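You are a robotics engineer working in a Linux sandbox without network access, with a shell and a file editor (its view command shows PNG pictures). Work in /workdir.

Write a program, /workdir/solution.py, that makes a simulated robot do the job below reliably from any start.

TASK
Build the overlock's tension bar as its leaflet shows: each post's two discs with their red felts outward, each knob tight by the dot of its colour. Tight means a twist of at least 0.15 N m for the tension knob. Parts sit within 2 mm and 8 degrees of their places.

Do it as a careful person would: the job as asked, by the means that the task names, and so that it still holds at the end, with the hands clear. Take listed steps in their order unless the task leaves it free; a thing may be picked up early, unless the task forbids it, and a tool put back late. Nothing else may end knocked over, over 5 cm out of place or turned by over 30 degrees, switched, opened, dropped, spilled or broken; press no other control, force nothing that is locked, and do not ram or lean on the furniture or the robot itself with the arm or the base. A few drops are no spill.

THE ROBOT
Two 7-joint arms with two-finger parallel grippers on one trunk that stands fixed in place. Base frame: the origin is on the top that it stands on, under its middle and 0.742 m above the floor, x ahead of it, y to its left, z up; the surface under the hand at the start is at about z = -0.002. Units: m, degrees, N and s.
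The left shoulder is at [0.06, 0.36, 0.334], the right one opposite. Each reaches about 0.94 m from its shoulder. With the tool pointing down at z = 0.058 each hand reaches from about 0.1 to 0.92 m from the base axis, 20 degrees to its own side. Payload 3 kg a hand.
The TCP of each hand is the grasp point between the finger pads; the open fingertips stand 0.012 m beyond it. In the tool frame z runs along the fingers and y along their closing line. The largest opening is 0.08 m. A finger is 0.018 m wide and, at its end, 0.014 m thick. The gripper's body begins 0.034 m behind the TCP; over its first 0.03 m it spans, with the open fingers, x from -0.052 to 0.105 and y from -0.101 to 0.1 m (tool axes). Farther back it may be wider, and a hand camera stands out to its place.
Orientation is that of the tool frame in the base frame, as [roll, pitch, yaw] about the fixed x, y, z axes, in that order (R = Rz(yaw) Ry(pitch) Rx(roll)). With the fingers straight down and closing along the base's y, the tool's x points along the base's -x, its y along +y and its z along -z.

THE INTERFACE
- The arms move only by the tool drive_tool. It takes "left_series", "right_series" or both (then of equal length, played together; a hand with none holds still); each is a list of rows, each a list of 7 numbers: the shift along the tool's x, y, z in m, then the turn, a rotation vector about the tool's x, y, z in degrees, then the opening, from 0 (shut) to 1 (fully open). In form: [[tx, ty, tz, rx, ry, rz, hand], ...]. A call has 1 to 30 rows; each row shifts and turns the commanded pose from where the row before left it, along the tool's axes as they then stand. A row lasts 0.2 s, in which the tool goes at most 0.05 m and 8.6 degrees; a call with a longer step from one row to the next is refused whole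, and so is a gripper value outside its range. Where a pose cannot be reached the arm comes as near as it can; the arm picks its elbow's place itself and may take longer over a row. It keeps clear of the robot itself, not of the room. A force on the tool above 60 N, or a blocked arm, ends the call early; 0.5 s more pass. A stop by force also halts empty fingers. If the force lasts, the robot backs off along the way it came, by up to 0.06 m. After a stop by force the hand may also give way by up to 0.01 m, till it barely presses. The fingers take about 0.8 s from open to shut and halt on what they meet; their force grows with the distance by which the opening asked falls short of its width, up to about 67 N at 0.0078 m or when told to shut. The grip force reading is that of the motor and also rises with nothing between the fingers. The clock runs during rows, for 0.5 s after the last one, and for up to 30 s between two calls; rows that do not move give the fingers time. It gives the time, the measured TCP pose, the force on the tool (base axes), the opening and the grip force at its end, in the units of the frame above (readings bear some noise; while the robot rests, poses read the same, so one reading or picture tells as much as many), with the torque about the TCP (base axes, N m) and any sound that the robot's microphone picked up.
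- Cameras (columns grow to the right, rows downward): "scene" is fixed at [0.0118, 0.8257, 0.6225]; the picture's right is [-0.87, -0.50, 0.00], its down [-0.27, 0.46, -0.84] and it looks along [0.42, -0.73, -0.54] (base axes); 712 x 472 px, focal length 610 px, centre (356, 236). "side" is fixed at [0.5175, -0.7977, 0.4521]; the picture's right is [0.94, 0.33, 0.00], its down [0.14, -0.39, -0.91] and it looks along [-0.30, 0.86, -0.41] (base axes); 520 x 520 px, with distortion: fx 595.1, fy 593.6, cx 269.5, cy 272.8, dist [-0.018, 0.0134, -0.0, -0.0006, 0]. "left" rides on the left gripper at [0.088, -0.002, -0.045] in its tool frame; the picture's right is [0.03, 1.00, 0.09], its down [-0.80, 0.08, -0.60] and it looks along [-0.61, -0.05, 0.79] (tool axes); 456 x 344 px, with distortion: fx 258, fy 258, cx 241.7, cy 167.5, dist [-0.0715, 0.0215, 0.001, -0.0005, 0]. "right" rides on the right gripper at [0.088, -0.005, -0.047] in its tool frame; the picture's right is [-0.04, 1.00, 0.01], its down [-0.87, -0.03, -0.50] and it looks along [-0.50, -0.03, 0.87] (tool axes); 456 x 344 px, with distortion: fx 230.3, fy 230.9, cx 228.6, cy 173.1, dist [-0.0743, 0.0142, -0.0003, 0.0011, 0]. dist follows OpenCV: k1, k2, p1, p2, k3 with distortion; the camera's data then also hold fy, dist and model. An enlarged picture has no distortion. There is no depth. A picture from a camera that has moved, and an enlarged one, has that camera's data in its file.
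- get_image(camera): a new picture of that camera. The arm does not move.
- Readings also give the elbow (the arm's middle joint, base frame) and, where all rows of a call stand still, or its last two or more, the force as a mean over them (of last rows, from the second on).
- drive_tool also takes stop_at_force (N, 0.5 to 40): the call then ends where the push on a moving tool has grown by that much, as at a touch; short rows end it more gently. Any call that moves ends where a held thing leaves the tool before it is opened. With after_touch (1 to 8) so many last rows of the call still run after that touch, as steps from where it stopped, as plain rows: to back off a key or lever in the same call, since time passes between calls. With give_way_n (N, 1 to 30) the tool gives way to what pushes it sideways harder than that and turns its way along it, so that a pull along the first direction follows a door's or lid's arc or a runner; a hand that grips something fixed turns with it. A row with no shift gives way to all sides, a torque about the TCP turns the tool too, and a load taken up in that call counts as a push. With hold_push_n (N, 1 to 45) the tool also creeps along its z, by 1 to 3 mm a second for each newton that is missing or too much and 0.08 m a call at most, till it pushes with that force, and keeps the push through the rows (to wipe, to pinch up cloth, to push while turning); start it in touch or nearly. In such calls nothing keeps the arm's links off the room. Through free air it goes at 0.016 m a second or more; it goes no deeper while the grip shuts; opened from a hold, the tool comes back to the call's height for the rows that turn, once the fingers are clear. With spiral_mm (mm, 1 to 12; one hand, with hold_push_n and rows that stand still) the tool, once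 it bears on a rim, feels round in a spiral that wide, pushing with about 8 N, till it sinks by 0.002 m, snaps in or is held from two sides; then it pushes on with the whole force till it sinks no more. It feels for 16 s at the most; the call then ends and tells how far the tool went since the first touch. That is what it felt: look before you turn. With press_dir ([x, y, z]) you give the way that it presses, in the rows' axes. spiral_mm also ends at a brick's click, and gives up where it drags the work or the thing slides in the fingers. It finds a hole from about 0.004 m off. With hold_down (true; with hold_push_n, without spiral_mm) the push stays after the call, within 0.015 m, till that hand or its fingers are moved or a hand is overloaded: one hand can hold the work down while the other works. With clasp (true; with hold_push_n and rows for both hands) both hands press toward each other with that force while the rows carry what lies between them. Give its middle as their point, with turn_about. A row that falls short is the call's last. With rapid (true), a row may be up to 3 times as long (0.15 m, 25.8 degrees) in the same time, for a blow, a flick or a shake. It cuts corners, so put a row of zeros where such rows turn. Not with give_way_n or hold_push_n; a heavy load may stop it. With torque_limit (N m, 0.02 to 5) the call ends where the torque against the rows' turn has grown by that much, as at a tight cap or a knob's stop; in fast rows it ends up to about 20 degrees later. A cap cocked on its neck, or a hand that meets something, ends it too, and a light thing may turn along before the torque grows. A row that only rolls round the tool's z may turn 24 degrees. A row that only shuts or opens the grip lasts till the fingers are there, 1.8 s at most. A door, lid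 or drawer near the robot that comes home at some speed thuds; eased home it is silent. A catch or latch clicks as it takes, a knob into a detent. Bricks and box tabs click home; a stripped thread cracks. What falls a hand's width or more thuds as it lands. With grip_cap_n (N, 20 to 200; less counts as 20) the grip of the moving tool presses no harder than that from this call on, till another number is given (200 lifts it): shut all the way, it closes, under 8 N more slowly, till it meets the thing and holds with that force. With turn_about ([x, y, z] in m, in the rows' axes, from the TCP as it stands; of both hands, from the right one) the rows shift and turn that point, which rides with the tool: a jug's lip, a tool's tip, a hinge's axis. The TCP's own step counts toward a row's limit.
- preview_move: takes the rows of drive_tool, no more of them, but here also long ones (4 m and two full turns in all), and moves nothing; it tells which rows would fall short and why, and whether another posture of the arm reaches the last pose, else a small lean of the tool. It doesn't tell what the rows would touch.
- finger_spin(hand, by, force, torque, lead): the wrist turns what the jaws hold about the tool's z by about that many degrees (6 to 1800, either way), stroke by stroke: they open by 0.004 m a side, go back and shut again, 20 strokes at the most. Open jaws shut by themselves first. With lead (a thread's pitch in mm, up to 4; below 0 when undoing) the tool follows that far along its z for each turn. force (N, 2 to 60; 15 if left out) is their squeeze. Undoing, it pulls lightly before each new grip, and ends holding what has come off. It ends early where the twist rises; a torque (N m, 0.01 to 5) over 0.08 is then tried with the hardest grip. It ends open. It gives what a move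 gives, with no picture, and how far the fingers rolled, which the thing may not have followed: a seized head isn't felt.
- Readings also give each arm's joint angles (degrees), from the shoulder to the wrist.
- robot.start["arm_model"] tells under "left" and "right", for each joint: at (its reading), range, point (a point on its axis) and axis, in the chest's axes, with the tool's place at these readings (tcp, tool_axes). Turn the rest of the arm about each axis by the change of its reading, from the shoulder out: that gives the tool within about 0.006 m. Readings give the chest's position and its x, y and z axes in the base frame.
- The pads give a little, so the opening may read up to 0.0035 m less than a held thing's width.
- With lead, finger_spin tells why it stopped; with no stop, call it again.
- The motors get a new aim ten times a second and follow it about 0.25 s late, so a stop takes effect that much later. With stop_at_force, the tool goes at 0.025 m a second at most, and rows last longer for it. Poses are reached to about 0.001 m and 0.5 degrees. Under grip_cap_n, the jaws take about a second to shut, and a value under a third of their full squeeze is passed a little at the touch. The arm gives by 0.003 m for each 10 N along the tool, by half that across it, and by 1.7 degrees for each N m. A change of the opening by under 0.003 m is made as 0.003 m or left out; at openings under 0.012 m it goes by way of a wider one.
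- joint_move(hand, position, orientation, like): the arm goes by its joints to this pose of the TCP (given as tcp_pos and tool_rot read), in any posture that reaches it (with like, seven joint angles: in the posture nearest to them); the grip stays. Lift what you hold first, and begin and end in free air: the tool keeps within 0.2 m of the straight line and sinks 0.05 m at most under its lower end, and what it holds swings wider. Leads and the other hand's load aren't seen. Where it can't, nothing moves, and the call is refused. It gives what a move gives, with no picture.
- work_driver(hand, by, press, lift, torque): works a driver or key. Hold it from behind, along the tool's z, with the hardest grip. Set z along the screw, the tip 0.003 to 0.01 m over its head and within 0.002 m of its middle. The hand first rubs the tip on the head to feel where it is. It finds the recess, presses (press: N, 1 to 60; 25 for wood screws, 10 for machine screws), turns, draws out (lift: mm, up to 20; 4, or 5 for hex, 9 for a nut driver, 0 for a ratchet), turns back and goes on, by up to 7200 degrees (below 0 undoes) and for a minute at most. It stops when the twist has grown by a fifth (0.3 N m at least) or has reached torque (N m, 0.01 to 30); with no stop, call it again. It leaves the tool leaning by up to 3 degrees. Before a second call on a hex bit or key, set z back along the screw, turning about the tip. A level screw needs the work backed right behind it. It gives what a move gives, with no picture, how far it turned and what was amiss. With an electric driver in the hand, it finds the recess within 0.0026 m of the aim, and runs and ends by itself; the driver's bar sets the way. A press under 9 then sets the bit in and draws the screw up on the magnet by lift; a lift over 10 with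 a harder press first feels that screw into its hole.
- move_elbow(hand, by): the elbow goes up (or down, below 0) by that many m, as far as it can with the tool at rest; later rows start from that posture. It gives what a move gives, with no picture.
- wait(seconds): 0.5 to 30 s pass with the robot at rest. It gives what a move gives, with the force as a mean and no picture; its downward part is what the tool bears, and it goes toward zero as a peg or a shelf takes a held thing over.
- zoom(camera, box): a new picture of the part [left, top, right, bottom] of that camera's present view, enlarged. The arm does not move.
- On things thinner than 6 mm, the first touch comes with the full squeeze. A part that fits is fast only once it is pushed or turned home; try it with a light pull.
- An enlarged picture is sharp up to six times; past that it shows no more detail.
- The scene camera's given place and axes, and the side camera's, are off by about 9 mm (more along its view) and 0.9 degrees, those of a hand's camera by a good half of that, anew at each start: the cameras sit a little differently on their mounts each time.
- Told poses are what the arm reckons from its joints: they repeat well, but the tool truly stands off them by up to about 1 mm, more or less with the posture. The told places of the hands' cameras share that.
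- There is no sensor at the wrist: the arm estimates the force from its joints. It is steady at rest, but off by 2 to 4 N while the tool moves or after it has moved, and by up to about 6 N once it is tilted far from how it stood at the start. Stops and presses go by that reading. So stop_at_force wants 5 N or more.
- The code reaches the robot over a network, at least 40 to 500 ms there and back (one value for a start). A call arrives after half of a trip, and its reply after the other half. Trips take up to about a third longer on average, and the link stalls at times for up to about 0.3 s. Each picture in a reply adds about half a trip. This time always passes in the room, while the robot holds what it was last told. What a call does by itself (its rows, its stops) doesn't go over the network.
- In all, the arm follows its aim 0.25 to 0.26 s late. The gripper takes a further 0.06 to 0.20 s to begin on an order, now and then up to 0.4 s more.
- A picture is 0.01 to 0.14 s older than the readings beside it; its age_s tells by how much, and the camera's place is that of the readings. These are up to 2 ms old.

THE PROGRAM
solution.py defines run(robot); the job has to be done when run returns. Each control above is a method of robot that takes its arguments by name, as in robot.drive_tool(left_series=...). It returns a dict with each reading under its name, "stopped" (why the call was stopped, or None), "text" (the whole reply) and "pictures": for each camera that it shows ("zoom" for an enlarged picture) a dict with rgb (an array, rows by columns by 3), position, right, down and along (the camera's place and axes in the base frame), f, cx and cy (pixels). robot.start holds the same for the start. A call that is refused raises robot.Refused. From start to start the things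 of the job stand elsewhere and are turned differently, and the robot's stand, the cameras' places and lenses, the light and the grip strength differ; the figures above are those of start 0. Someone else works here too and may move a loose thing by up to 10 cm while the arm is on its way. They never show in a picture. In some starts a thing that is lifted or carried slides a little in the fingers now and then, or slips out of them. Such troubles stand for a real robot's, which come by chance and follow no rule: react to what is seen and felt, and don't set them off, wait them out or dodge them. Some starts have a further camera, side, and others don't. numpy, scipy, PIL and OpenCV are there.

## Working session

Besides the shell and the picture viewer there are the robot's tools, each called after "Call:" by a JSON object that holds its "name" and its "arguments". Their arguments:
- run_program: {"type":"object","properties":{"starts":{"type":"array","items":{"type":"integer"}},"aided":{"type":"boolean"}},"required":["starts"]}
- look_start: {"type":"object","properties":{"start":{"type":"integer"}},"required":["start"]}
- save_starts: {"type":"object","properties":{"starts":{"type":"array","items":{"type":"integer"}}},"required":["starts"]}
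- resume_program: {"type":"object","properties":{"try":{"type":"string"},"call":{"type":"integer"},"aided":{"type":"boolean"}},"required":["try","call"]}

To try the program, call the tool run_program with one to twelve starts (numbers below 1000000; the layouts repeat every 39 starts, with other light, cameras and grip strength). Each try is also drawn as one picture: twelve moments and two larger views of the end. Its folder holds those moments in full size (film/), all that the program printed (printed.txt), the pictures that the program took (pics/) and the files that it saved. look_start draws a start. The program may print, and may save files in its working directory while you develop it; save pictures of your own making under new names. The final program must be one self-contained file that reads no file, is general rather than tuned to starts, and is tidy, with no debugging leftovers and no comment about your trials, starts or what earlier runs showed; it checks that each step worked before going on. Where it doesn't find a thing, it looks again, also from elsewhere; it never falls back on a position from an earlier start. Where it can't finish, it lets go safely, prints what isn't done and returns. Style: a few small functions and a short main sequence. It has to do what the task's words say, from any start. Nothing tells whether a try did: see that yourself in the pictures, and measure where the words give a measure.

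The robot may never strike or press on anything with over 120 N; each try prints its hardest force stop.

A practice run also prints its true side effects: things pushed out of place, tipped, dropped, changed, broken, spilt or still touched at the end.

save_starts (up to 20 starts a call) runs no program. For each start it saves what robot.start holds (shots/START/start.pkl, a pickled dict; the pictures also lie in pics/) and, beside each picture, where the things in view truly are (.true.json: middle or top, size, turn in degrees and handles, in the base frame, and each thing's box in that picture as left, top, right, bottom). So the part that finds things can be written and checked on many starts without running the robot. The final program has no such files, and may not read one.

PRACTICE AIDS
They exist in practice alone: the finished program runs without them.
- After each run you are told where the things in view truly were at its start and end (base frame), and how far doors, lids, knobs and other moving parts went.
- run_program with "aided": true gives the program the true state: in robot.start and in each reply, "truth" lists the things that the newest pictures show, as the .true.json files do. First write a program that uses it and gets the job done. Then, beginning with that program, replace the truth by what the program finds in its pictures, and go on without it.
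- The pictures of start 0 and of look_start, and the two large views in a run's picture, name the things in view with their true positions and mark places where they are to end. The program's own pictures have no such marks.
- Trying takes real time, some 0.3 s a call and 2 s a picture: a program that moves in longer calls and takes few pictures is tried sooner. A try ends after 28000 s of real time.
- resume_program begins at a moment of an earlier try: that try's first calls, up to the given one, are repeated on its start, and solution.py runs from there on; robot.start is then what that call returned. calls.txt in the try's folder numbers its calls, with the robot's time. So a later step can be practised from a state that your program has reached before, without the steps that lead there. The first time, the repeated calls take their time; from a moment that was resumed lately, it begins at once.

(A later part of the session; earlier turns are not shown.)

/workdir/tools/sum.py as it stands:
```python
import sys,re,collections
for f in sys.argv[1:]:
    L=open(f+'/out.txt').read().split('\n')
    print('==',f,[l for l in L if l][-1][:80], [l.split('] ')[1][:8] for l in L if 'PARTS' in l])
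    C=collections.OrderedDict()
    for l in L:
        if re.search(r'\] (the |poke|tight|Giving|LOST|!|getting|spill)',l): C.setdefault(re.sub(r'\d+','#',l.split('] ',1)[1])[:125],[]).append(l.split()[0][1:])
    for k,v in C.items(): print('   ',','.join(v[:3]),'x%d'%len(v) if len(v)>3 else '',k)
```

Call:
{"name": "run_program", "arguments": {"starts": [86,56,92,85,97,119,88,82], "aided": true}}

```text
start 86: the program ran to its end; ended at 1652 s after 830 calls; force stops 0; side effects: none; picture: runs/041_start86/film.png
truly, at the start (base frame, m): tension bar middle [0.211, 0.11, 0.027], turned -82.0 degrees; tension disc middle [0.216, 0.483, 0.015], turned 68.0 degrees; tension disc middle [0.303, 0.465, 0.015], turned -105.0 degrees; needle spring middle [0.264, -0.286, 0.012], turned -75.0 degrees; tension disc middle [0.293, 0.414, 0.015], turned 83.0 degrees; tension disc middle [0.205, 0.432, 0.015], turned 94.0 degrees; needle spring middle [0.361, -0.248, 0.012], turned 161.0 degrees; tension disc middle [0.194, 0.381, 0.015], turned -110.0 degrees; tension disc middle [0.282, 0.363, 0.015], turned 83.0 degrees; looper spring middle [0.263, -0.204, 0.012], turned 105.0 degrees; tension disc middle [0.271, 0.311, 0.015], turned -128.0 degrees; tension disc middle [0.183, 0.33, 0.015], turned 69.0 degrees; looper spring middle [0.258, -0.143, 0.012], turned 63.0 degrees; tension knob middle [0.435, -0.24, 0.014], turned 141.0 degrees; tension knob middle [0.441, -0.097, 0.006], turned -89.0 degrees; tension knob middle [0.424, -0.284, 0.014], turned 87.0 degrees
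truly, at the end (base frame, m): tension bar middle [0.211, 0.105, 0.027], turned -83.0 degrees; tension disc middle [0.202, 0.198, 0.028], turned 47.0 degrees; tension disc middle [0.219, 0.075, 0.032], turned -152.0 degrees; needle spring middle [0.202, 0.198, 0.042], turned 108.0 degrees; tension disc middle [0.21, 0.137, 0.028], turned 60.0 degrees; tension disc middle [0.21, 0.137, 0.032], turned 99.0 degrees; needle spring middle [0.21, 0.137, 0.042], turned -66.0 degrees; tension disc middle [0.218, 0.075, 0.028], turned -118.0 degrees; tension disc middle [0.202, 0.198, 0.032], turned 164.0 degrees; looper spring middle [0.218, 0.075, 0.042], turned 71.0 degrees; tension disc middle [0.226, 0.014, 0.028], turned -58.0 degrees; tension disc middle [0.226, 0.014, 0.032], turned 104.0 degrees; looper spring middle [0.226, 0.014, 0.042], turned -172.0 degrees; tension knob middle [0.202, 0.198, 0.06], turned -116.0 degrees; tension knob middle [0.21, 0.136, 0.06], turned -81.0 degrees; tension knob middle [0.218, 0.075, 0.06], turned -19.0 degrees
real 2693 s [830 1652s] DONE

start 56: the program ran to its end; ended at 1489 s after 793 calls; force stops 0; side effects: none; picture: runs/041_start56/film.png
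truly, at the start (base frame, m): tension bar middle [0.202, 0.03, 0.022], turned 74.0 degrees; tension disc middle [0.244, -0.174, 0.011], turned -91.0 degrees; tension disc middle [0.333, -0.183, 0.011], turned -118.0 degrees; needle spring middle [0.327, 0.355, 0.008], turned -10.0 degrees; tension disc middle [0.329, -0.235, 0.011], turned -106.0 degrees; tension disc middle [0.239, -0.227, 0.011], turned -94.0 degrees; needle spring middle [0.311, -0.169, 0.008], turned -55.0 degrees; tension disc middle [0.234, -0.278, 0.011], turned 108.0 degrees; tension disc middle [0.324, -0.287, 0.011], turned -95.0 degrees; looper spring middle [0.336, 0.298, 0.008], turned -51.0 degrees; tension disc middle [0.319, -0.338, 0.011], turned -106.0 degrees; tension disc middle [0.229, -0.33, 0.011], turned 94.0 degrees; looper spring middle [0.285, 0.265, 0.008], turned 97.0 degrees; tension knob middle [0.401, 0.204, 0.009], turned -8.0 degrees; tension knob middle [0.465, 0.336, 0.009], turned 47.0 degrees; tension knob middle [0.27, -0.379, 0.001], turned 3.0 degrees
truly, at the end (base frame, m): tension bar middle [0.198, 0.031, 0.022], turned 74.0 degrees; tension disc middle [0.203, 0.061, 0.024], turned 6.0 degrees; tension disc middle [0.168, -0.057, 0.028], turned 91.0 degrees; needle spring middle [0.186, 0.002, 0.038], turned 34.0 degrees; tension disc middle [0.169, -0.057, 0.024], turned 162.0 degrees; tension disc middle [0.221, 0.121, 0.028], turned -155.0 degrees; needle spring middle [0.169, -0.057, 0.038], turned -147.0 degrees; tension disc middle [0.221, 0.121, 0.024], turned 53.0 degrees; tension disc middle [0.204, 0.061, 0.028], turned -174.0 degrees; looper spring middle [0.204, 0.061, 0.038], turned 10.0 degrees; tension disc middle [0.186, 0.002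, 0.024], turned 179.0 degrees; tension disc middle [0.186, 0.002, 0.028], turned 61.0 degrees; looper spring middle [0.221, 0.12, 0.038], turned 141.0 degrees; tension knob middle [0.169, -0.058, 0.055], turned -37.0 degrees; tension knob middle [0.186, 0.002, 0.055], turned -161.0 degrees; tension knob middle [0.204, 0.061, 0.055], turned 66.0 degrees
real 2501 s [793 1489s] DONE

start 92: the program ran to its end; ended at 1696 s after 882 calls; force stops 0; side effects: none; picture: runs/041_start92/film.png
truly, at the start (base frame, m): tension bar middle [0.217, -0.094, 0.028], turned -179.0 degrees; tension disc middle [0.203, 0.346, 0.017], turned 71.0 degrees; tension disc middle [0.293, 0.343, 0.017], turned -81.0 degrees; needle spring middle [0.168, -0.209, 0.014], turned -138.0 degrees; tension disc middle [0.291, 0.291, 0.017], turned -107.0 degrees; tension disc middle [0.201, 0.294, 0.017], turned -103.0 degrees; needle spring middle [0.197, -0.232, 0.014], turned -74.0 degrees; tension disc middle [0.199, 0.242, 0.017], turned 77.0 degrees; tension disc middle [0.289, 0.238, 0.017], turned -64.0 degrees; looper spring middle [0.321, -0.187, 0.014], turned 151.0 degrees; tension disc middle [0.288, 0.187, 0.017], turned -96.0 degrees; tension disc middle [0.197, 0.19, 0.017], turned -95.0 degrees; looper spring middle [0.297, -0.25, 0.014], turned 11.0 degrees; tension knob middle [0.356, -0.23, 0.015], turned 40.0 degrees; tension knob middle [0.282, -0.213, 0.015], turned -133.0 degrees; tension knob middle [0.309, -0.349, 0.015], turned 134.0 degrees
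truly, at the end (base frame, m): tension bar middle [0.219, -0.084, 0.028], turned -179.0 degrees; tension disc middle [0.188, -0.088, 0.03], turned -163.0 degrees; tension disc middle [0.311, -0.085, 0.034], turned -127.0 degrees; needle spring middle [0.249, -0.087, 0.044], turned -108.0 degrees; tension disc middle [0.312, -0.085, 0.03], turned -151.0 degrees; tension disc middle [0.187, -0.088, 0.034], turned 19.0 degrees; needle spring middle [0.312, -0.086, 0.044], turned -9.0 degrees; tension disc middle [0.25, -0.087, 0.03], turned 30.0 degrees; tension disc middle [0.249, -0.087, 0.034], turned -78.0 degrees; looper spring middle [0.187, -0.088, 0.044], turned -81.0 degrees; tension disc middle [0.126, -0.089, 0.03], turned 23.0 degrees; tension disc middle [0.126, -0.089, 0.034], turned -96.0 degrees; looper spring middle [0.126, -0.089, 0.044], turned -127.0 degrees; tension knob middle [0.312, -0.085, 0.061], turned -170.0 degrees; tension knob middle [0.25, -0.086, 0.061], turned -49.0 degrees; tension knob middle [0.188, -0.087, 0.061], turned -106.0 degrees
real 2815 s [882 1696s] DONE

start 85: the program ran to its end; ended at 2049 s after 871 calls; force stops 0; side effects: none; picture: runs/041_start85/film.png
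truly, at the start (base frame, m): tension bar middle [0.249, 0.087, 0.024], turned -83.0 degrees; tension disc middle [0.236, 0.466, 0.013], turned 62.0 degrees; tension disc middle [0.324, 0.444, 0.013], turned 83.0 degrees; needle spring middle [0.302, -0.179, 0.01], turned -63.0 degrees; tension disc middle [0.311, 0.394, 0.013], turned 98.0 degrees; tension disc middle [0.223, 0.416, 0.013], turned -123.0 degrees; needle spring middle [0.317, -0.088, 0.002], turned -90.0 degrees; tension disc middle [0.21, 0.366, 0.013], turned 65.0 degrees; tension disc middle [0.297, 0.343, 0.013], turned 86.0 degrees; looper spring middle [0.272, -0.103, 0.002], turned -107.0 degrees; tension disc middle [0.283, 0.293, 0.013], turned 67.0 degrees; tension disc middle [0.196, 0.316, 0.013], turned -108.0 degrees; looper spring middle [0.405, -0.149, 0.01], turned 27.0 degrees; tension knob middle [0.445, -0.123, 0.011], turned -54.0 degrees; tension knob middle [0.345, -0.146, 0.011], turned 3.0 degrees; tension knob middle [0.452, -0.286, 0.011], turned -138.0 degrees
truly, at the end (base frame, m): tension bar middle [0.245, 0.086, 0.024], turned -83.0 degrees; tension disc middle [0.245, 0.117, 0.025], turned 24.0 degrees; tension disc middle [0.26, -0.006, 0.029], turned -157.0 degrees; needle spring middle [0.244, 0.116, 0.039], turned -59.0 degrees; tension disc middle [0.261, -0.006, 0.025], turned -116.0 degrees; tension disc middle [0.237, 0.178, 0.029], turned -112.0 degrees; needle spring middle [0.236, 0.178, 0.039], turned 24.0 degrees; tension disc middle [0.252, 0.056, 0.025], turned 60.0 degrees; tension disc middle [0.244, 0.117, 0.029], turned 156.0 degrees; looper spring middle [0.26, -0.006, 0.039], turned 165.0 degrees; tension disc middle [0.237, 0.178,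 0.025], turned 135.0 degrees; tension disc middle [0.252, 0.056, 0.029], turned 111.0 degrees; looper spring middle [0.252, 0.056, 0.039], turned -42.0 degrees; tension knob middle [0.236, 0.178, 0.057], turned 131.0 degrees; tension knob middle [0.244, 0.117, 0.057], turned 133.0 degrees; tension knob middle [0.252, 0.055, 0.057], turned 168.0 degrees
real 3185 s [871 2048s] DONE

start 97: the program ran to its end; ended at 1957 s after 875 calls; force stops 0; side effects: none; picture: runs/041_start97/film.png
truly, at the start (base frame, m): tension bar middle [0.25, 0.023, 0.021], turned 71.0 degrees; tension disc middle [0.24, 0.398, 0.01], turned -77.0 degrees; tension disc middle [0.33, 0.393, 0.01], turned 73.0 degrees; needle spring middle [0.271, -0.256, 0.007], turned 81.0 degrees; tension disc middle [0.327, 0.34, 0.01], turned 70.0 degrees; tension disc middle [0.236, 0.346, 0.01], turned -110.0 degrees; needle spring middle [0.184, -0.283, 0.007], turned -88.0 degrees; tension disc middle [0.233, 0.294, 0.01], turned 96.0 degrees; tension disc middle [0.324, 0.288, 0.01], turned 74.0 degrees; looper spring middle [0.219, -0.163, 0.007], turned -17.0 degrees; tension disc middle [0.321, 0.236, 0.01], turned 93.0 degrees; tension disc middle [0.231, 0.242, 0.01], turned 67.0 degrees; looper spring middle [0.161, -0.149, -0.001], turned -91.0 degrees; tension knob middle [0.323, -0.281, 0.008], turned 26.0 degrees; tension knob middle [0.339, -0.244, 0.008], turned -46.0 degrees; tension knob middle [0.296, -0.377, 0.005], turned 68.0 degrees
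truly, at the end (base frame, m): tension bar middle [0.225, 0.054, 0.021], turned -13.0 degrees; tension disc middle [0.196, 0.063, 0.023], turned -35.0 degrees; tension disc middle [0.316, 0.037, 0.027], turned 46.0 degrees; needle spring middle [0.134, 0.077, 0.037], turned -80.0 degrees; tension disc middle [0.316, 0.037, 0.023], turned 22.0 degrees; tension disc middle [0.256, 0.05, 0.027], turned 163.0 degrees; needle spring middle [0.195, 0.064, 0.037], turned 148.0 degrees; tension disc middle [0.256, 0.05, 0.023], turned 39.0 degrees; tension disc middle [0.195, 0.063, 0.027], turned 32.0 degrees; looper spring middle [0.316, 0.037, 0.037], turned 125.0 degrees; tension disc middle [0.135, 0.077, 0.023], turned 61.0 degrees; tension disc middle [0.135, 0.077, 0.027], turned 9.0 degrees; looper spring middle [0.256, 0.05, 0.037], turned 101.0 degrees; tension knob middle [0.135, 0.077, 0.054], turned -121.0 degrees; tension knob middle [0.195, 0.064, 0.054], turned -133.0 degrees; tension knob middle [0.256, 0.05, 0.054], turned 26.0 degrees
real 3072 s [875 1957s] DONE

start 119: the program ran to its end; ended at 1576 s after 829 calls; force stops 0; side effects: none; picture: runs/041_start119/film.png
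truly, at the start (base frame, m): tension bar middle [0.264, 0.065, 0.024], turned -10.0 degrees; tension disc middle [0.347, -0.141, 0.013], turned -69.0 degrees; tension disc middle [0.432, -0.114, 0.013], turned -78.0 degrees; needle spring middle [0.3, 0.398, 0.01], turned 50.0 degrees; tension disc middle [0.449, -0.163, 0.013], turned 121.0 degrees; tension disc middle [0.363, -0.191, 0.013], turned -68.0 degrees; needle spring middle [0.249, 0.416, 0.01], turned -152.0 degrees; tension disc middle [0.379, -0.24, 0.013], turned 113.0 degrees; tension disc middle [0.465, -0.212, 0.013], turned -71.0 degrees; looper spring middle [0.238, 0.262, 0.01], turned 171.0 degrees; tension disc middle [0.481, -0.262, 0.013], turned 103.0 degrees; tension disc middle [0.396, -0.29, 0.013], turned 128.0 degrees; looper spring middle [0.198, 0.292, 0.01], turned -159.0 degrees; tension knob middle [0.251, 0.369, 0.011], turned -5.0 degrees; tension knob middle [0.294, 0.453, 0.011], turned -43.0 degrees; tension knob middle [0.468, -0.286, 0.011], turned 119.0 degrees
truly, at the end (base frame, m): tension bar middle [0.262, 0.064, 0.024], turned -9.0 degrees; tension disc middle [0.17, 0.081, 0.026], turned -64.0 degrees; tension disc middle [0.231, 0.072, 0.03], turned -76.0 degrees; needle spring middle [0.232, 0.071, 0.04], turned 42.0 degrees; tension disc middle [0.353, 0.052, 0.026], turned 128.0 degrees; tension disc middle [0.171, 0.082, 0.03], turned -62.0 degrees; needle spring middle [0.171, 0.082, 0.04], turned -173.0 degrees; tension disc middle [0.231, 0.071, 0.026], turned 134.0 degrees; tension disc middle [0.353, 0.052, 0.03], turned -49.0 degrees; looper spring middle [0.293, 0.062, 0.04], turned 126.0 degrees; tension disc middle [0.293, 0.062, 0.026],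 turned 123.0 degrees; tension disc middle [0.293, 0.062, 0.03], turned 147.0 degrees; looper spring middle [0.354, 0.052, 0.04], turned -60.0 degrees; tension knob middle [0.17, 0.081, 0.057], turned -10.0 degrees; tension knob middle [0.231, 0.072, 0.057], turned -153.0 degrees; tension knob middle [0.293, 0.062, 0.057], turned -129.0 degrees
real 2556 s [829 1576s] DONE

start 88: the program ran to its end; ended at 1478 s after 739 calls; force stops 0; side effects: none; picture: runs/041_start88/film.png
truly, at the start (base frame, m): tension bar middle [0.423, 0.02, 0.023], turned -108.0 degrees; tension disc middle [0.429, 0.35, 0.011], turned 91.0 degrees; tension disc middle [0.518, 0.335, 0.011], turned 67.0 degrees; needle spring middle [0.245, -0.18, 0.008], turned 85.0 degrees; tension disc middle [0.509, 0.284, 0.011], turned 87.0 degrees; tension disc middle [0.42, 0.299, 0.011], turned 68.0 degrees; needle spring middle [0.258, -0.217, 0.008], turned 88.0 degrees; tension disc middle [0.411, 0.247, 0.011], turned 72.0 degrees; tension disc middle [0.5, 0.233, 0.011], turned 89.0 degrees; looper spring middle [0.303, -0.218, 0.008], turned 91.0 degrees; tension disc middle [0.492, 0.181, 0.011], turned -121.0 degrees; tension disc middle [0.402, 0.196, 0.011], turned -111.0 degrees; looper spring middle [0.434, -0.307, 0.0], turned 106.0 degrees; tension knob middle [0.418, -0.206, 0.01], turned -75.0 degrees; tension knob middle [0.35, -0.284, 0.01], turned -100.0 degrees; tension knob middle [0.346, -0.204, 0.01], turned -70.0 degrees
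truly, at the end (base frame, m): tension bar middle [0.419, 0.023, 0.023], turned -110.0 degrees; tension disc middle [0.432, 0.051, 0.024], turned 116.0 degrees; tension disc middle [0.389, -0.065, 0.028], turned 92.0 degrees; needle spring middle [0.454, 0.109, 0.038], turned 170.0 degrees; tension disc middle [0.389, -0.065, 0.024], turned 129.0 degrees; tension disc middle [0.454, 0.108, 0.028], turned 106.0 degrees; needle spring middle [0.432, 0.051, 0.038], turned -157.0 degrees; tension disc middle [0.454, 0.109, 0.024], turned 111.0 degrees; tension disc middle [0.433, 0.051, 0.028], turned 130.0 degrees; looper spring middle [0.411, -0.007, 0.038], turned -171.0 degrees; tension disc middle [0.411, -0.007, 0.024], turned -82.0 degrees; tension disc middle [0.41, -0.007, 0.028], turned -56.0 degrees; looper spring middle [0.389, -0.065, 0.038], turned -71.0 degrees; tension knob middle [0.454, 0.109, 0.055], turned 144.0 degrees; tension knob middle [0.432, 0.051, 0.055], turned 159.0 degrees; tension knob middle [0.411, -0.007, 0.055], turned 107.0 degrees
real 2539 s [739 1478s] DONE

start 82: the program ran to its end; ended at 1773 s after 793 calls; force stops 0; side effects: none; picture: runs/041_start82/film.png
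truly, at the start (base frame, m): tension bar middle [0.274, 0.033, 0.025], turned -73.0 degrees; tension disc middle [0.376, -0.134, 0.013], turned 78.0 degrees; tension disc middle [0.463, -0.116, 0.013], turned -76.0 degrees; needle spring middle [0.24, 0.23, 0.01], turned 114.0 degrees; tension disc middle [0.475, -0.166, 0.013], turned -95.0 degrees; tension disc middle [0.387, -0.185, 0.013], turned 93.0 degrees; needle spring middle [0.291, 0.297, 0.01], turned -88.0 degrees; tension disc middle [0.399, -0.236, 0.013], turned 106.0 degrees; tension disc middle [0.486, -0.216, 0.013], turned 90.0 degrees; looper spring middle [0.261, 0.339, 0.01], turned -128.0 degrees; tension disc middle [0.498, -0.267, 0.013], turned -85.0 degrees; tension disc middle [0.41, -0.287, 0.013], turned -61.0 degrees; looper spring middle [0.438, -0.321, 0.002], turned -4.0 degrees; tension knob middle [0.31, 0.403, 0.012], turned 13.0 degrees; tension knob middle [0.402, 0.247, 0.012], turned -120.0 degrees; tension knob middle [0.329, 0.241, 0.012], turned 120.0 degrees
truly, at the end (base frame, m): tension bar middle [0.28, 0.038, 0.025], turned -82.0 degrees; tension disc middle [0.271, 0.131, 0.026], turned -172.0 degrees; tension disc middle [0.295, -0.054, 0.03], turned -127.0 degrees; needle spring middle [0.278, 0.07, 0.04], turned 3.0 degrees; tension disc middle [0.295, -0.053, 0.026], turned -148.0 degrees; tension disc middle [0.27, 0.131, 0.03], turned -153.0 degrees; needle spring middle [0.271, 0.13, 0.04], turned -17.0 degrees; tension disc middle [0.278, 0.069, 0.026], turned 57.0 degrees; tension disc middle [0.287, 0.008, 0.03], turned 38.0 degrees; looper spring middle [0.287, 0.008, 0.04], turned -104.0 degrees; tension disc middle [0.287, 0.008, 0.026],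 turned -139.0 degrees; tension disc middle [0.278, 0.069, 0.03], turned -124.0 degrees; looper spring middle [0.295, -0.053, 0.04], turned -48.0 degrees; tension knob middle [0.271, 0.131, 0.057], turned -172.0 degrees; tension knob middle [0.279, 0.069, 0.057], turned 91.0 degrees; tension knob middle [0.287, 0.008, 0.057], turned 95.0 degrees
real 2734 s [793 1773s] DONE
```

```bash
cd /workdir; python3 tools/sum.py runs/041* | cut -c1-150
```

```text
== runs/041_start119 [829 1576s] DONE ['PARTS 16']
    312,324  poke failed #
    467,470,473  the white spring on the green post: FAULT arm
    515  the white spring on the blue post: it lies differently
    578  ! FAULT perch
    641  ! FAULT off
    662  tightening the red knob: it has come off
== runs/041_start56 [793 1489s] DONE ['PARTS 16']
    443,446,449  the white spring on the green post: FAULT arm
    541  ! FAULT perch
    596  ! FAULT off
    618  tightening the red knob: it has come off
== runs/041_start82 [793 1773s] DONE ['PARTS 16']
    283  poke failed #
    417,420,423  the white spring on the green post: FAULT arm
    517  ! FAULT perch
    522  the yellow knob on the yellow post: it does not sit on its post
    581  ! FAULT off
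    602  tightening the red knob: it has come off
    665  the bar is drawn back [-#.#  #.#  #.    ]
    717  the bar is drawn back [ #.#  #.# -#.    ]
    753  the blue knob on the blue post: the bar is no longer where it was
== runs/041_start85 [871 2048s] DONE ['PARTS 16']
    437  the black spring on the yellow post: it is no longer where it was
    504,507,510  the white spring on the green post: FAULT arm
    597  ! FAULT perch
    602  the yellow knob on the yellow post: it does not sit on its post
    684  ! FAULT off
    704  tightening the red knob: it has come off
== runs/041_start86 [830 1652s] DONE ['PARTS 16']
    485,488,491  the white spring on the green post: FAULT arm
    585  ! FAULT perch
    640  ! FAULT off
    660  tightening the red knob: it has come off
== runs/041_start88 [739 1478s] DONE ['PARTS 16']
    405,408,411  the white spring on the green post: FAULT arm
    500  ! FAULT perch
    555  ! FAULT off
    576  tightening the red knob: it has come off
    732  the bar is drawn back [ #.# -#.# -#.    ]
== runs/041_start92 [882 1696s] DONE ['PARTS 16']
    243  the lower disc on the blue post: the left arm stopped: stopped in row # (left hand): the held thing left the tool; the comman
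    286,297  poke failed #
    305  poke failed -#.#
    523,526,529  the white spring on the green post: FAULT arm
    633  ! FAULT perch
    685  ! FAULT off
    705  tightening the red knob: it has come off
    767  the bar is drawn back [-#.# -#.# -#.    ]
    824,874  the bar is drawn back [ #.# -#.# -#.    ]
== runs/041_start97 [875 1957s] DONE ['PARTS 16']
    446,449,452  the white spring on the green post: FAULT arm
    551  ! FAULT perch
    556  the yellow knob on the yellow post: it does not sit on its post
    645  ! FAULT off
    670  tightening the red knob: it has come off
    791  the bar is drawn back [-#.#   #.#  #.    ]
    827  the blue knob on the blue post: the bar is no longer where it was
```

```bash
cd /workdir && ls && ls runs | tail -30 && cat tools/tail.sh && cat tools/calls.py && cat build.sh
```

```text
__pycache__
build.sh
lib0.py
pics
runs
shots
solution.py
src
start0
tmp
tools
036_start4
036_start8
036_start9
037_start14
038_start40
038_start42
038_start44
038_start45
038_start48
038_start52
038_start53
038_start56
038_start57
038_start78
038_start80
038_start86
039_start86
040_start14
040_start19
040_start2
040_start7
040_start86
041_start119
041_start56
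041_start82
041_start85
041_start86
041_start88
041_start92
041_start97
#!/bin/bash
# tail.sh RUN from to : the log without routine lines
awk -v a=$2 -v b=$3 '{n=substr($1,2)+0} n>=a && n<=b && !/creep [1-9]|settle|bar \[.*yaw|   down|   seen|stop:/ && !(/spot/ && / (0|180) \[/ && !/bonk/) && !(/held/ && p) {print} {if (/held/) p=1; else if (/gap|MOUNT/) p=0}' $1/out.txt | sed 's/ on bar.*//; s/  */ /g' | cut -c1-${4:-120}
import sys; sys.path.insert(0,'/workdir/tools')
from dev import *
log=load(sys.argv[1]); a,b=int(sys.argv[2]),int(sys.argv[3])
for i in range(a,min(b+1,len(log))):
    n,kw,r,tag=log[i]
    side='left' if ('left_series' in kw or kw.get('hand')=='left' or kw.get('camera')=='left') else 'right'
    k={x:(len(v) if 'series' in x else v) for x,v in kw.items() if x not in('box',)}
    extra=[l for l in r.get('text','').split('\n') if not re.match(r'(left_|right_|chest|t:|truth)',l)]
    if n=='zoom': print(i,n,side[0],tag if tag else ''); continue
    g=lambda x: np.array(r.get(f'{side}_{x}',0))
    print(i,n,k,'p',g('tcp_pos')*1000,'r',g('tool_rot'),'F',g('wrist_force'),'g',g('finger_gap')*1000,g('gripper_force'),*(['J',g('joint angles')] if len(sys.argv)>4 else []),' '.join(extra)[:300],r.get('refused',''))
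#!/bin/bash
# build.sh dev [stop] | final
cd /workdir
if [ "$1" = final ]; then cat src/[0-9]*.py | grep -v '# DEV$' > solution.py
else (cat src/[0-9]*.py; echo "STOP = '$2'"; [ -n "$3" ] && cat $3; cat src/dev_rec.py) > solution.py; fi
python3 -m pyflakes solution.py 2>/dev/null; python3 -m py_compile solution.py && wc -l solution.py
```

```bash
cd /workdir && cat src/70_work.py src/80_main.py
```

```text
# ---------------------------------------------------------------- the steps of the job

HEADINGS = range(0, 360, 15)
PITCHES = range(-36, 25, 6)
SLACK = 8 * MM
KNOB_GRIP, KNOB_GAP = pose(hanging(0).T, [0, 0, 2 * MM]), 2 * KNOB.radius + 12 * MM
POST_TOP = POSTS[0, 2]
DROP = 2.5 * MM
TWIST = 0.28


def slide_board(bench, base):
    """Where a part lies too close to an arm's base to be taken, slides its board out a little with the shut fingertips."""
    places = np.array([part.place for part in bench.parts]).reshape(-1, 3) * [1, 1, 0]
    if length(places - base).min(initial=1) > 0.16:
        return
    nearest = places[length(places - base).argmin()]
    way = unit(nearest - base) * min(0.17 - length(nearest - base), 0.035)
    offsets = np.mgrid[-30:31:10, -30:31:10, 0:1].reshape(3, -1).T * MM
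    around = places[length(places - nearest) < 0.19].mean(0) + offsets
    spot = around[(np.minimum(length(around[:, None] - places).min(1), 0.04) - 0.3 * length(offsets)).argmax()]
    tools = [pose(hanging(heading), spot + UP * (bench.table + BOARD + 9 * MM)) for heading in HEADINGS]
    tool = approach(bench, [(arm, tool, 0) for arm in bench.arms for tool in tools], 0, 0.04)
    arm = bench.arm
    arm.opening = 0
    arm.go(*route(bench, arm, shifted(tool, UP * 0.04)))
    arm.creep(tool, (0.008, 0))
    print("SLIDE", spot, way, (arm.place[2] - bench.table) * 1000, arm.joints)  # DEV
    if abs(arm.place[2] - 12 * MM - bench.table - BOARD) < 3.5 * MM:
        arm.move(shifted(arm.aim, UP * -3 * MM), shifted(arm.aim, way - UP * 3 * MM), step=1.5 * MM)
    print("SLID", (arm.place[2] - bench.table) * 1000, bench.robot.last[arm.side + "_wrist_force"])  # DEV
    arm.go(shifted(arm.aim, UP * 0.04), step=0.01)
    for y in STRIPS:
        scan(bench, 0.3, y * np.sign(base[1]))


def depth_for(shape):
    """How far beyond the TCP a part's middle is held, so that the fingertips stay above the pins of the boards."""
    return 3.5 * MM if shape in (FELT_UP, DOME_UP) else 19.5 * MM - shape.half


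def grasps(bench, part, shape, index):
    """The ways to take a part that is meant for a post: across its axis or, where it lies on its side, by its ends."""
    tilt = angle_between(part.axis, UP)
    rotations = [swing(UP, part.axis) @ hanging(heading, pitch) for heading in HEADINGS for pitch in (0, -10, -20, -30) if tilt < 45]
    rotations += [hanging(bearing_of(part.axis) + back, pitch) for back in range(0, 360, 90 if tilt > 75 else 180) for pitch in PITCHES if tilt]
    post = pose(hanging(0), bench.on_post(index, POST_TOP))
    fitters = {arm: arm if part.shape is shape else bench.other(arm) for arm in bench.arms}
    costs = {arm: 1.5 * strain(fitter, post) + 15 * (fitter is bench.shunned) + 0.3 * (arm is not bench.arm) for arm, fitter in fitters.items()}
    options = []
    for arm, rotation in itertools.product(bench.arms, rotations):
        askew = angle_between(rotation[:, 2], -part.axis)
        askew = min(askew, 180 - askew + 30 * (part.shape is not SPRING))
        depth = 7 * MM if tilt > 60 else depth_for(part.shape) + askew * 0.09 * MM
        tool = pose(rotation, part.place - rotation[:, 2] * depth)
        leaning = angle_between(rotation[:, 2], -UP) * (0.5 if arm.reach(tool) < NEAREST_REACH else 0.05)
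        options.append((arm, tool, costs[arm] + leaning + np.interp(askew, [0, 10, 20, 40, 90], [0, 1, 4.5, 6.5, 18])))
    return options


def pinpoint(bench, part, views):
    """Takes another view of a loose part and refines its pose; if it doesn't lie as it did, notes what is there instead."""
    views.append(bench.arm.look(part.place, 0.026))
    placed, score = catch(part.shape, part.pose, views[-1], [2, 2, 4, 8, 8, 8], 8 * MM, (0, -2, 2, -4, 4, -7, 7))
    kind = kind_of(views[-1], part.shape, placed)
    print("   seen", kind, fmt(placed), "%.2f" % score)  # DEV
    other = identify(views[-1], part.place) if score < 0.75 or not kind else None
    if other and (other.score > score + 0.1 or not kind):
        print("   other", other.kind, name(other), fmt(other.pose), "%.2f" % other.score, check(bench, other))  # DEV
        bench.parts[bench.parts.index(part)] = other
        raise Trouble("it lies differently")
    if score < part.shape.least or not kind:
        bench.parts.remove(part)
        scan(bench, 0.3, part.place[1], 0.15)
        raise Trouble("it is no longer where it was")
    part.pose = fit(part.shape, placed, views, [2, 2, 2, 5, 5, 5], reaches=COARSE_TO_FINE[1:])[0]
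    part.kind = part.kind if part.kind.endswith(kind) else kind


def grip(bench, arm, part):
    """Shuts an arm's fingers on a part; the face toward the wrist counts as its upper one from then on."""
    require(apply(inverse(arm.pose), part.place)[2] - part.shape.half < 11 * MM, "something keeps the fingers from it")
    arm.set_opening(0)
    print("   gap %.1f" % (arm.gap * 1000), arm.joints)  # DEV
    shape, held = part.shape, inverse(arm.pose) @ part.pose
    free, half_width = ([0, 1, 0], shape.half) if abs(held[1, 2]) > 0.7 else ([1, 0, 1], shape.radius)
    require(-5 * MM < arm.gap - 2 * half_width < 1.5 * MM, "the fingers did not close on it")
    held = pose(swing(held[:3, 2], held[:3, 2] * free) @ held[:3, :3], held[:3, 3] * [1, 0, 1])
    if held[2, 2] > 0:
        shape, held = SPRING if shape is SPRING else shape.flipped, held @ pose(turn([180, 0, 0]))
    bench.arm, bench.held, bench.gripped = arm, Part(shape, part.kind, held, part.score), held


def pick(bench, kind, shape, index):
    """Takes a loose part between the fingers and lifts it."""
    part = find(bench, kind, shape)
    opening = 2 * shape.radius + SLACK
    tool = approach(bench, grasps(bench, part, shape, index), opening, 0.03)
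    arm, views, place, axis = bench.arm, [], part.place, part.axis

    def grasp():
        require(kind.endswith(part.kind), f"this is a {part.kind}")
        require(angle_between(axis, part.axis) < 12, "it lies differently")
        return pose(swing(axis, part.axis), part.place) @ shifted(tool, -place)

    arm.opening = opening
    if not arm.tucked:
        arm.go(*route(bench, arm, tool)[:-1])
        pinpoint(bench, part, views)
    arm.go(shifted(grasp(), UP * 0.03), step=0.02)
    pinpoint(bench, part, views)
    print("   part", fmt(part.pose), check(bench, part))  # DEV
    arm.creep(grasp(), (0.014, 0))
    grip(bench, arm, part)
    bench.parts.remove(part)
    arm.go(shifted(arm.aim, UP * 0.03), step=0.006)
    inspect_held(bench)


def inspect_held(bench):
    """Measures anew how the part sits in the fingers, in the tool's frame; returns by how many degrees it has tipped."""
    arm, held, before = bench.arm, bench.held, bench.held.pose
    require(arm.gap > held.shape.radius, "it slipped out of the fingers")
    view = arm.look(apply(arm.pose, held.place), 0.019)
    view.tool = pose()
    for tips in ([0], range(-72, 73, 12)):
        fits = [catch(held.shape, nudged(bench.gripped, [0, 0, 0, 0, tip, 0]), view, [0.8, 0.2, 1.5, 2, 6, 2], 7 * MM) for tip in tips]
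        placed, score = max(fits, key=lambda found: found[1] - 0.045 * np.sqrt(angle_between(found[0][:3, 2], before[:3, 2])))
        if score > held.shape.least + 0.14:
            break
    print("   held", fmt(placed), "%.2f" % score, "on bar", fmt(inverse(bench.bar) @ arm.pose @ placed))  # DEV
    require(score > 0.45, "it is not to be seen in the fingers")
    held.pose = placed
    if length((placed - bench.gripped)[:3, 3]) > 2 * MM or angle_between(placed[:3, 2], bench.gripped[:3, 2]) > 5:
        bench.gripped = pose(placed[:3, :3], placed[:3, 3] * [1, 0, 1])
    return angle_between(before[:3, 2], placed[:3, 2])


def set_down(bench):
    """Puts the held part on a bare, open place, so nearly upright that it settles on its end."""
    arm, held = bench.arm, bench.held
    use(bench, arm)
    arm.go(*route(bench, arm, lookout(arm, 0.3, 0)))
    places, unrest = bare_places(arm.overview(), bench.table)
    room = length((places[:, None] - bench.obstacles(arm))[..., :2]).min(1)
    costs = 20 * unrest + np.interp(room, [0, 0.04, 0.08], [50, 5, 0]) + [3 * strain(arm, pose(hanging(0), place)) for place in places]
    opening, options = 2 * held.shape.radius + SLACK, []
    for index, heading, pitch in itertools.product(np.argsort(costs)[:6], HEADINGS[::2], PITCHES):
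        axis, offset = (hanging(heading, pitch) @ held.pose[:3, 2:]).T
        tool = pose(hanging(heading, pitch), places[index] + UP * (held.shape.half * axis[2] + held.shape.radius * length(axis[:2])) - offset)
        options.append((arm, tool, costs[index] - costs.min() + 0.25 * angle_between(axis, UP) + 50 * (arm.reach(tool) < NEAREST_REACH)))
    tool = approach(bench, options, opening, 0.03)
    arm.go(*route(bench, arm, shifted(tool, UP * 0.03)), step=0.02)
    arm.creep(tool, (0.014, 0))
    bench.parts.append(Part(held.shape, held.kind, pose(place=apply(arm.pose, held.place)), held.score))
    bench.held = None
    arm.set_opening(opening)
    arm.go(shifted(arm.aim, UP * 0.03), step=0.01)


def turn_over(bench):
    """Passes the held part to the other hand, which takes it from its other face."""
    giver, taker, held = bench.arm, bench.other(bench.arm), bench.held
    opening = 2 * held.shape.radius + 12 * MM
    use(bench, giver)
    go_to_middle(bench, giver)
    taker.set_opening(opening)
    try:
        for arm, joints in zip((giver, taker), FACING_JOINTS):
            arm.swing_to(joints)
        inspect_held(bench)
        placed = giver.pose @ held.pose
        along, across = placed[:3, 2], unit(np.cross(placed[:3, 2], giver.pose[:3, 1]))
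        across *= np.sign(across @ taker.pose[:3, 1])
        tool = pose(np.transpose([np.cross(across, along), across, along]), placed[:3, 3] - along * depth_for(held.shape))
        require(length(turn_of(inverse(taker.pose) @ tool)) < 45, "it sits too far askew to be passed on")
        taker.go(shifted(tool, along * -0.035), step=0.01)
        taker.go(shifted(tool, taker.aim[:3, 3] - taker.place), step=0.005, stop_at_force=10)
        grip(bench, taker, Part(held.shape, held.kind, placed, held.score))
    finally:
        bench.other(bench.arm).set_opening(opening)
        for arm, joints in ((bench.other(bench.arm), REST_JOINTS), (bench.arm, USUAL_JOINTS)):
            arm.move(arm.aim @ pose(place=UP * -0.05), step=0.01)
            arm.swing_to(joints)
    inspect_held(bench)


def refit_bar(bench, index):
    """Measures the bar anew about one post; if it is not where it was, finds it again and gives up this attempt."""
    near = [i for i in range(4) if abs(i - index) < 2]
    views = [bench.arm.look(apply(bench.bar, (DOTS[i] + POSTS[i]) / 2), 0.032) for i in near]
    views.append(bench.arm.look(bench.on_post(index, POST_TOP), 0.014))
    spread = [4, 4, 0.5, 0.15, 0.15, 2]
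    guesses = [bench.bar] + [catch(bench.bar_shape, bench.bar, view, [4, 4, 0.01, 0.01, 0.01, 2], 10 * MM, (0,))[0] for view in views]
    placed, score = best(fit(bench.bar_shape, guess, views, spread, reaches=COARSE_TO_FINE) for guess in guesses)
    print("   bar", (apply(placed, POSTS[index]) - apply(bench.bar, POSTS[index])) * 1000, fmt(placed), "yaw %.1f" % bearing_of(placed[:, 0]), "%.2f" % score)  # DEV
    if score < 0.5 or abs(placed[2, 3] - bench.bar[2, 3]) > 3.5 * MM:
        untuck(bench, bench.arm)
        bench.bar = bench.home = levelled(seek_bar(bench)[0])
        raise Trouble("the bar is no longer where it was")
    bench.bar = levelled(placed @ pose(place=POSTS[index])) @ pose(place=-POSTS[index])


def seat_of(bench, shape, index):
    """The height above the bar at which the next part's middle comes to rest on a post."""
    return shape.half + (POST_TOP - 0.7 * MM if shape is KNOB else bench.bar_shape.stacks[index])


def slide_on(bench, mouth, depth):
    """Lines the tool up over the pose in which the held part meets a post's end, and lowers it; returns whether the part went on.
    A knob goes only as far as the thread, and a folded arm is too stiff to press it there."""
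    arm = bench.arm
    arm.creep(mouth, (2 * MM,))
    for _ in range(4):
        miss = (mouth[:3, 3] - arm.place) * [1, 1, 0]
        if length(miss) < 0.35 * MM:
            break
        arm.go(shifted(arm.aim, 0.7 * miss - UP * 0.2 * MM))
        print("   settle", ((arm.place - mouth[:3, 3]) * 1000).round(2))  # DEV
    lead_in = -0.5 * MM if bench.held.shape is KNOB and arm.joints[3] > 152 else 3 * MM
    arm.move(shifted(arm.aim, UP * (mouth[2, 3] - lead_in - arm.place[2])), step=1.5 * MM, stop_at_force=6)
    require(inspect_held(bench) < 6, "it caught on the post's end")
    if bench.held.shape is KNOB:
        return True
    arm.move(shifted(arm.aim, UP * (mouth[2, 3] - depth - arm.place[2])), step=0.004, stop_at_force=7)
    print("   down", ((arm.place - mouth[:3, 3] + UP * depth) * 1000).round(2))  # DEV
    return arm.place[2] < mouth[2, 3] - 6 * MM


def thread(bench, index):
    """Lowers the held part over a post and lets go; where it lands on the post's end, it feels for it along the line of sight."""
    arm, held = bench.arm, bench.held
    opening, mouth, release = 2 * held.shape.radius + SLACK, POST_TOP + held.shape.half, seat_of(bench, held.shape, index) + DROP
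    hover = mouth + (18 + 0.7 * angle_between(held.pose[:3, 2], -UP)) * MM
    across = bearing_of(bench.bar[:, 1])
    options = [(arm, holding(held.pose, bench.on_post(index, release), across + twist), 1 - np.cos(np.radians(2 * twist))) for twist in HEADINGS]
    heading = arm.polar(approach(bench, options, opening, hover - release))[3]

    def at(height, ahead=0):
        return holding(held.pose, bench.on_post(index, height) + turn(UP * heading)[:, 0] * ahead * MM, heading)

    arm.go(*route(bench, arm, at(hover)))
    refit_bar(bench, index)
    inspect_held(bench)
    for ahead in (0, 0, -1.2, 1.2, -2.4, 2.4):
        arm.creep(at(mouth, ahead), (9 * MM, 5 * MM))
        inspect_held(bench)
        if slide_on(bench, at(mouth, ahead), mouth - release):
            break
        print("poke failed", ahead)  # DEV
        arm.go(raised(arm.aim, at(mouth + 4 * MM)[2, 3]), step=0.004)
    else:
        raise Trouble("it does not go over the post")
    arm.set_opening(opening)
    bench.held = None
    arm.go(raised(arm.aim, at(hover)[2, 3]), step=0.015)


def sight_on_post(bench, shape, index, height):
    """The part of this shape that is on a post at about this height, or None."""
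    guess = pose(place=bench.on_post(index, height))
    view = bench.arm.look(guess[:3, 3], 0.022)
    placed, score = catch(shape, guess, view, [2, 2, 3, 3, 3, 1], 8 * MM)
    kind = kind_of(view, shape, placed)
    print("   on post", kind, fmt(inverse(bench.bar @ pose(place=FEET[index])) @ placed), "%.2f" % score)  # DEV
    return Part(shape, kind, placed, score) if score > shape.least and kind else None


def withdraw(bench):
    """After a mishap: opens the fingers unless they still hold the part, and rises straight up."""
    arm = bench.arm
    if bench.held and arm.gap < bench.held.shape.radius:
        bench.held = None
    if not bench.held:
        arm.set_opening(max(arm.opening, min(arm.gap + SLACK, FULL_GAP)))
    arm.move(raised(arm.aim, np.interp(arm.polar(arm.aim)[0], [0.16, 0.22], [0.055, 0.1]) if arm.tucked else TRAVEL_HEIGHT), step=0.01)


def persist(bench, what, step, *arguments):
    """Tries a step until it works, getting clear after each mishap; a hard knock uses up much of its patience."""
    bench.tried, bench.shunned, patience = [], None, 12
    while patience > 0:
        try:
            return step(bench, *arguments)
        except (Trouble, bench.robot.Refused) as trouble:
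            print(f"{what}: {trouble}")
            patience -= 6 if "passed its limit" in str(trouble) else 1
            withdraw(bench)
    raise Trouble(f"{what} failed again and again")


def hover_over(bench, index):
    """Brings an empty hand over a post, by choice that of an arm which is well stretched, and measures the bar there."""
    tools = [holding(KNOB_GRIP, bench.on_post(index, seat_of(bench, KNOB, index)), heading) for heading in HEADINGS]
    tool = approach(bench, [(arm, tool, 40 * max(0.52 - arm.reach(tool), 0)) for arm in bench.arms for tool in tools], KNOB_GAP, 0.035)
    bench.arm.opening = KNOB_GAP
    bench.arm.go(*route(bench, bench.arm, shifted(tool, UP * 0.035)))
    refit_bar(bench, index)


def confirm(bench, shape, index):
    """Whether the next part is to be seen in its place on a post; a knob that only perches on the post's end counts as loose."""
    seat = seat_of(bench, shape, index)
    part = sight_on_post(bench, shape, index, seat)
    bench.parts = [other for other in bench.parts if bench.is_loose(other.place)]
    if part and shape is KNOB and length((part.place - bench.on_post(index, 0))[:2]) > 2 * MM:
        bench.parts.append(part)
        return False
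    if part:
        bench.bar_shape.stacks[index] = seat + shape.half
    return bool(part)


def mount(bench, kind, shape, index):
    """Puts a part on a post with the right face up, and makes sure that it sits there."""
    print("MOUNT", kind, index, name(Part(shape, kind, None, 0)))  # DEV
    foot = bench.on_post(index, 0)
    if not bench.held and bench.attempts(foot):
        hover_over(bench, index)
        if confirm(bench, shape, index):
            return
    if bench.held and not bench.shunned and bench.attempts(foot, bench.arm) > 2:
        bench.shunned = bench.arm
        set_down(bench)
    if not bench.held:
        pick(bench, kind, shape, index)
    if angle_between(bench.held.pose[:3, 2], -UP) > 38:
        set_down(bench)
        bench.tried = []
        raise Trouble("it had to be stood upright first")
    if bench.held.shape is not shape:
        turn_over(bench)
    thread(bench, index)
    require(confirm(bench, shape, index), "it does not sit on its post")


def draw_back(bench, index):
    """The loose bar creeps while a knob is turned; this draws it back by that knob."""
    arm, way = bench.arm, (apply(bench.home, FEET[index]) - bench.on_post(index, 0)) * [1, 1, 0]
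    if 6 * MM < length(way) < 35 * MM:
        print("the bar is drawn back", way * 1000)  # DEV
        arm.set_opening(2 * KNOB.radius - 2 * MM)
        arm.move(shifted(arm.aim, way), step=1.5 * MM, stop_at_force=12)


def follow_knob(bench, index):
    """Where a knob is on its post, or None; the loose bar may have gone along with it."""
    knob = sight_on_post(bench, KNOB, index, bench.bar_shape.stacks[index] - KNOB.half)
    if knob:
        offset = knob.place - bench.on_post(index, 0)
        bench.bar = shifted(bench.bar, offset * [1, 1, 0])
        bench.bar_shape.stacks[index] = offset[2] + KNOB.half
    return knob


def tighten(bench, kind, index):
    """Screws a knob down until it takes the twist; one that has come off is put on again first."""
    print("TIGHTEN", index)  # DEV
    if bench.bar_shape.stacks[index] < POST_TOP:
        mount(bench, kind, KNOB, index)
    hover_over(bench, index)
    arm, knob = bench.arm, follow_knob(bench, index)
    if not knob:
        bench.bar_shape.stacks[index] = BOSS + 4 * FELT_UP.half + 2 * SPRING.half
        raise Trouble("it has come off")
    for turns in range(6):
        stopped = arm.creep(holding(KNOB_GRIP, knob.place, arm.polar(arm.pose)[3]), (0,) if turns else (0.022, 0))
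        require(not stopped or arm.place[2] < knob.place[2] + 6 * MM, "something keeps the fingers from it")
        if turns:
            draw_back(bench, index)
        reply = bench.robot.finger_spin(hand=arm.side, by=720, lead=1.0, torque=TWIST)
        arm.read(reply, resync=True)
        print("   spin", arm.side, arm.place * 1000, arm.joints, extra(reply))  # DEV
        arm.set_opening(KNOB_GAP)
        knob = follow_knob(bench, index)
        require(knob, "it got away from the fingers")
        if "torque asked for" in reply["text"] and knob.place[2] < bench.on_post(index, 43 * MM)[2]:
            arm.go(shifted(arm.aim, UP * 0.035), step=0.01)
            return
    raise Trouble("it does not get tight")


# ---------------------------------------------------------------- the job

SPRINGS = {"yellow": "black", "red": "black", "green": "white", "blue": "white"}


def leaflet_steps():
    """The leaflet's steps in their order: what each is, its function and its arguments."""
    for layer, shape in (("disc", DOME_UP), ("disc", FELT_UP), ("{spring} spring", SPRING), ("{colour} knob", KNOB)):
        for index, colour in enumerate(COLOURS):
            kind = layer.format(spring=SPRINGS[colour], colour=colour)
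            which = {DOME_UP: "lower ", FELT_UP: "upper "}.get(shape, "")
            yield f"the {which}{kind} on the {colour} post", mount, kind, shape, index
            if shape is KNOB:
                yield f"tightening the {kind}", tighten, kind, index


def leave(bench):
    if bench.held:
        set_down(bench)
    use(bench, bench.arm)
    park(bench, bench.arm)


def run(robot):
    bench, steps = Bench(robot), list(leaflet_steps())
    try:
        survey(bench)
        print("PARTS", len(bench.parts), *sorted("%s:%.2f" % (p.kind[:4], p.score) for p in bench.parts))  # DEV
        if STOP == "survey": return  # DEV
        for arm in bench.arms:
            with suppress(Trouble):
                slide_board(bench, arm.base)
        while steps:
            persist(bench, *steps[0])
            del steps[0]
    except (Trouble, robot.Refused) as trouble:
        print(f"Giving up: {trouble}. Not done:", ", ".join(step[0] for step in steps))
    with suppress(Trouble, robot.Refused):
        if bench.leaflets:
            persist(bench, "getting clear", leave)
    print("DONE" if not steps else "FAILED")  # DEV
```

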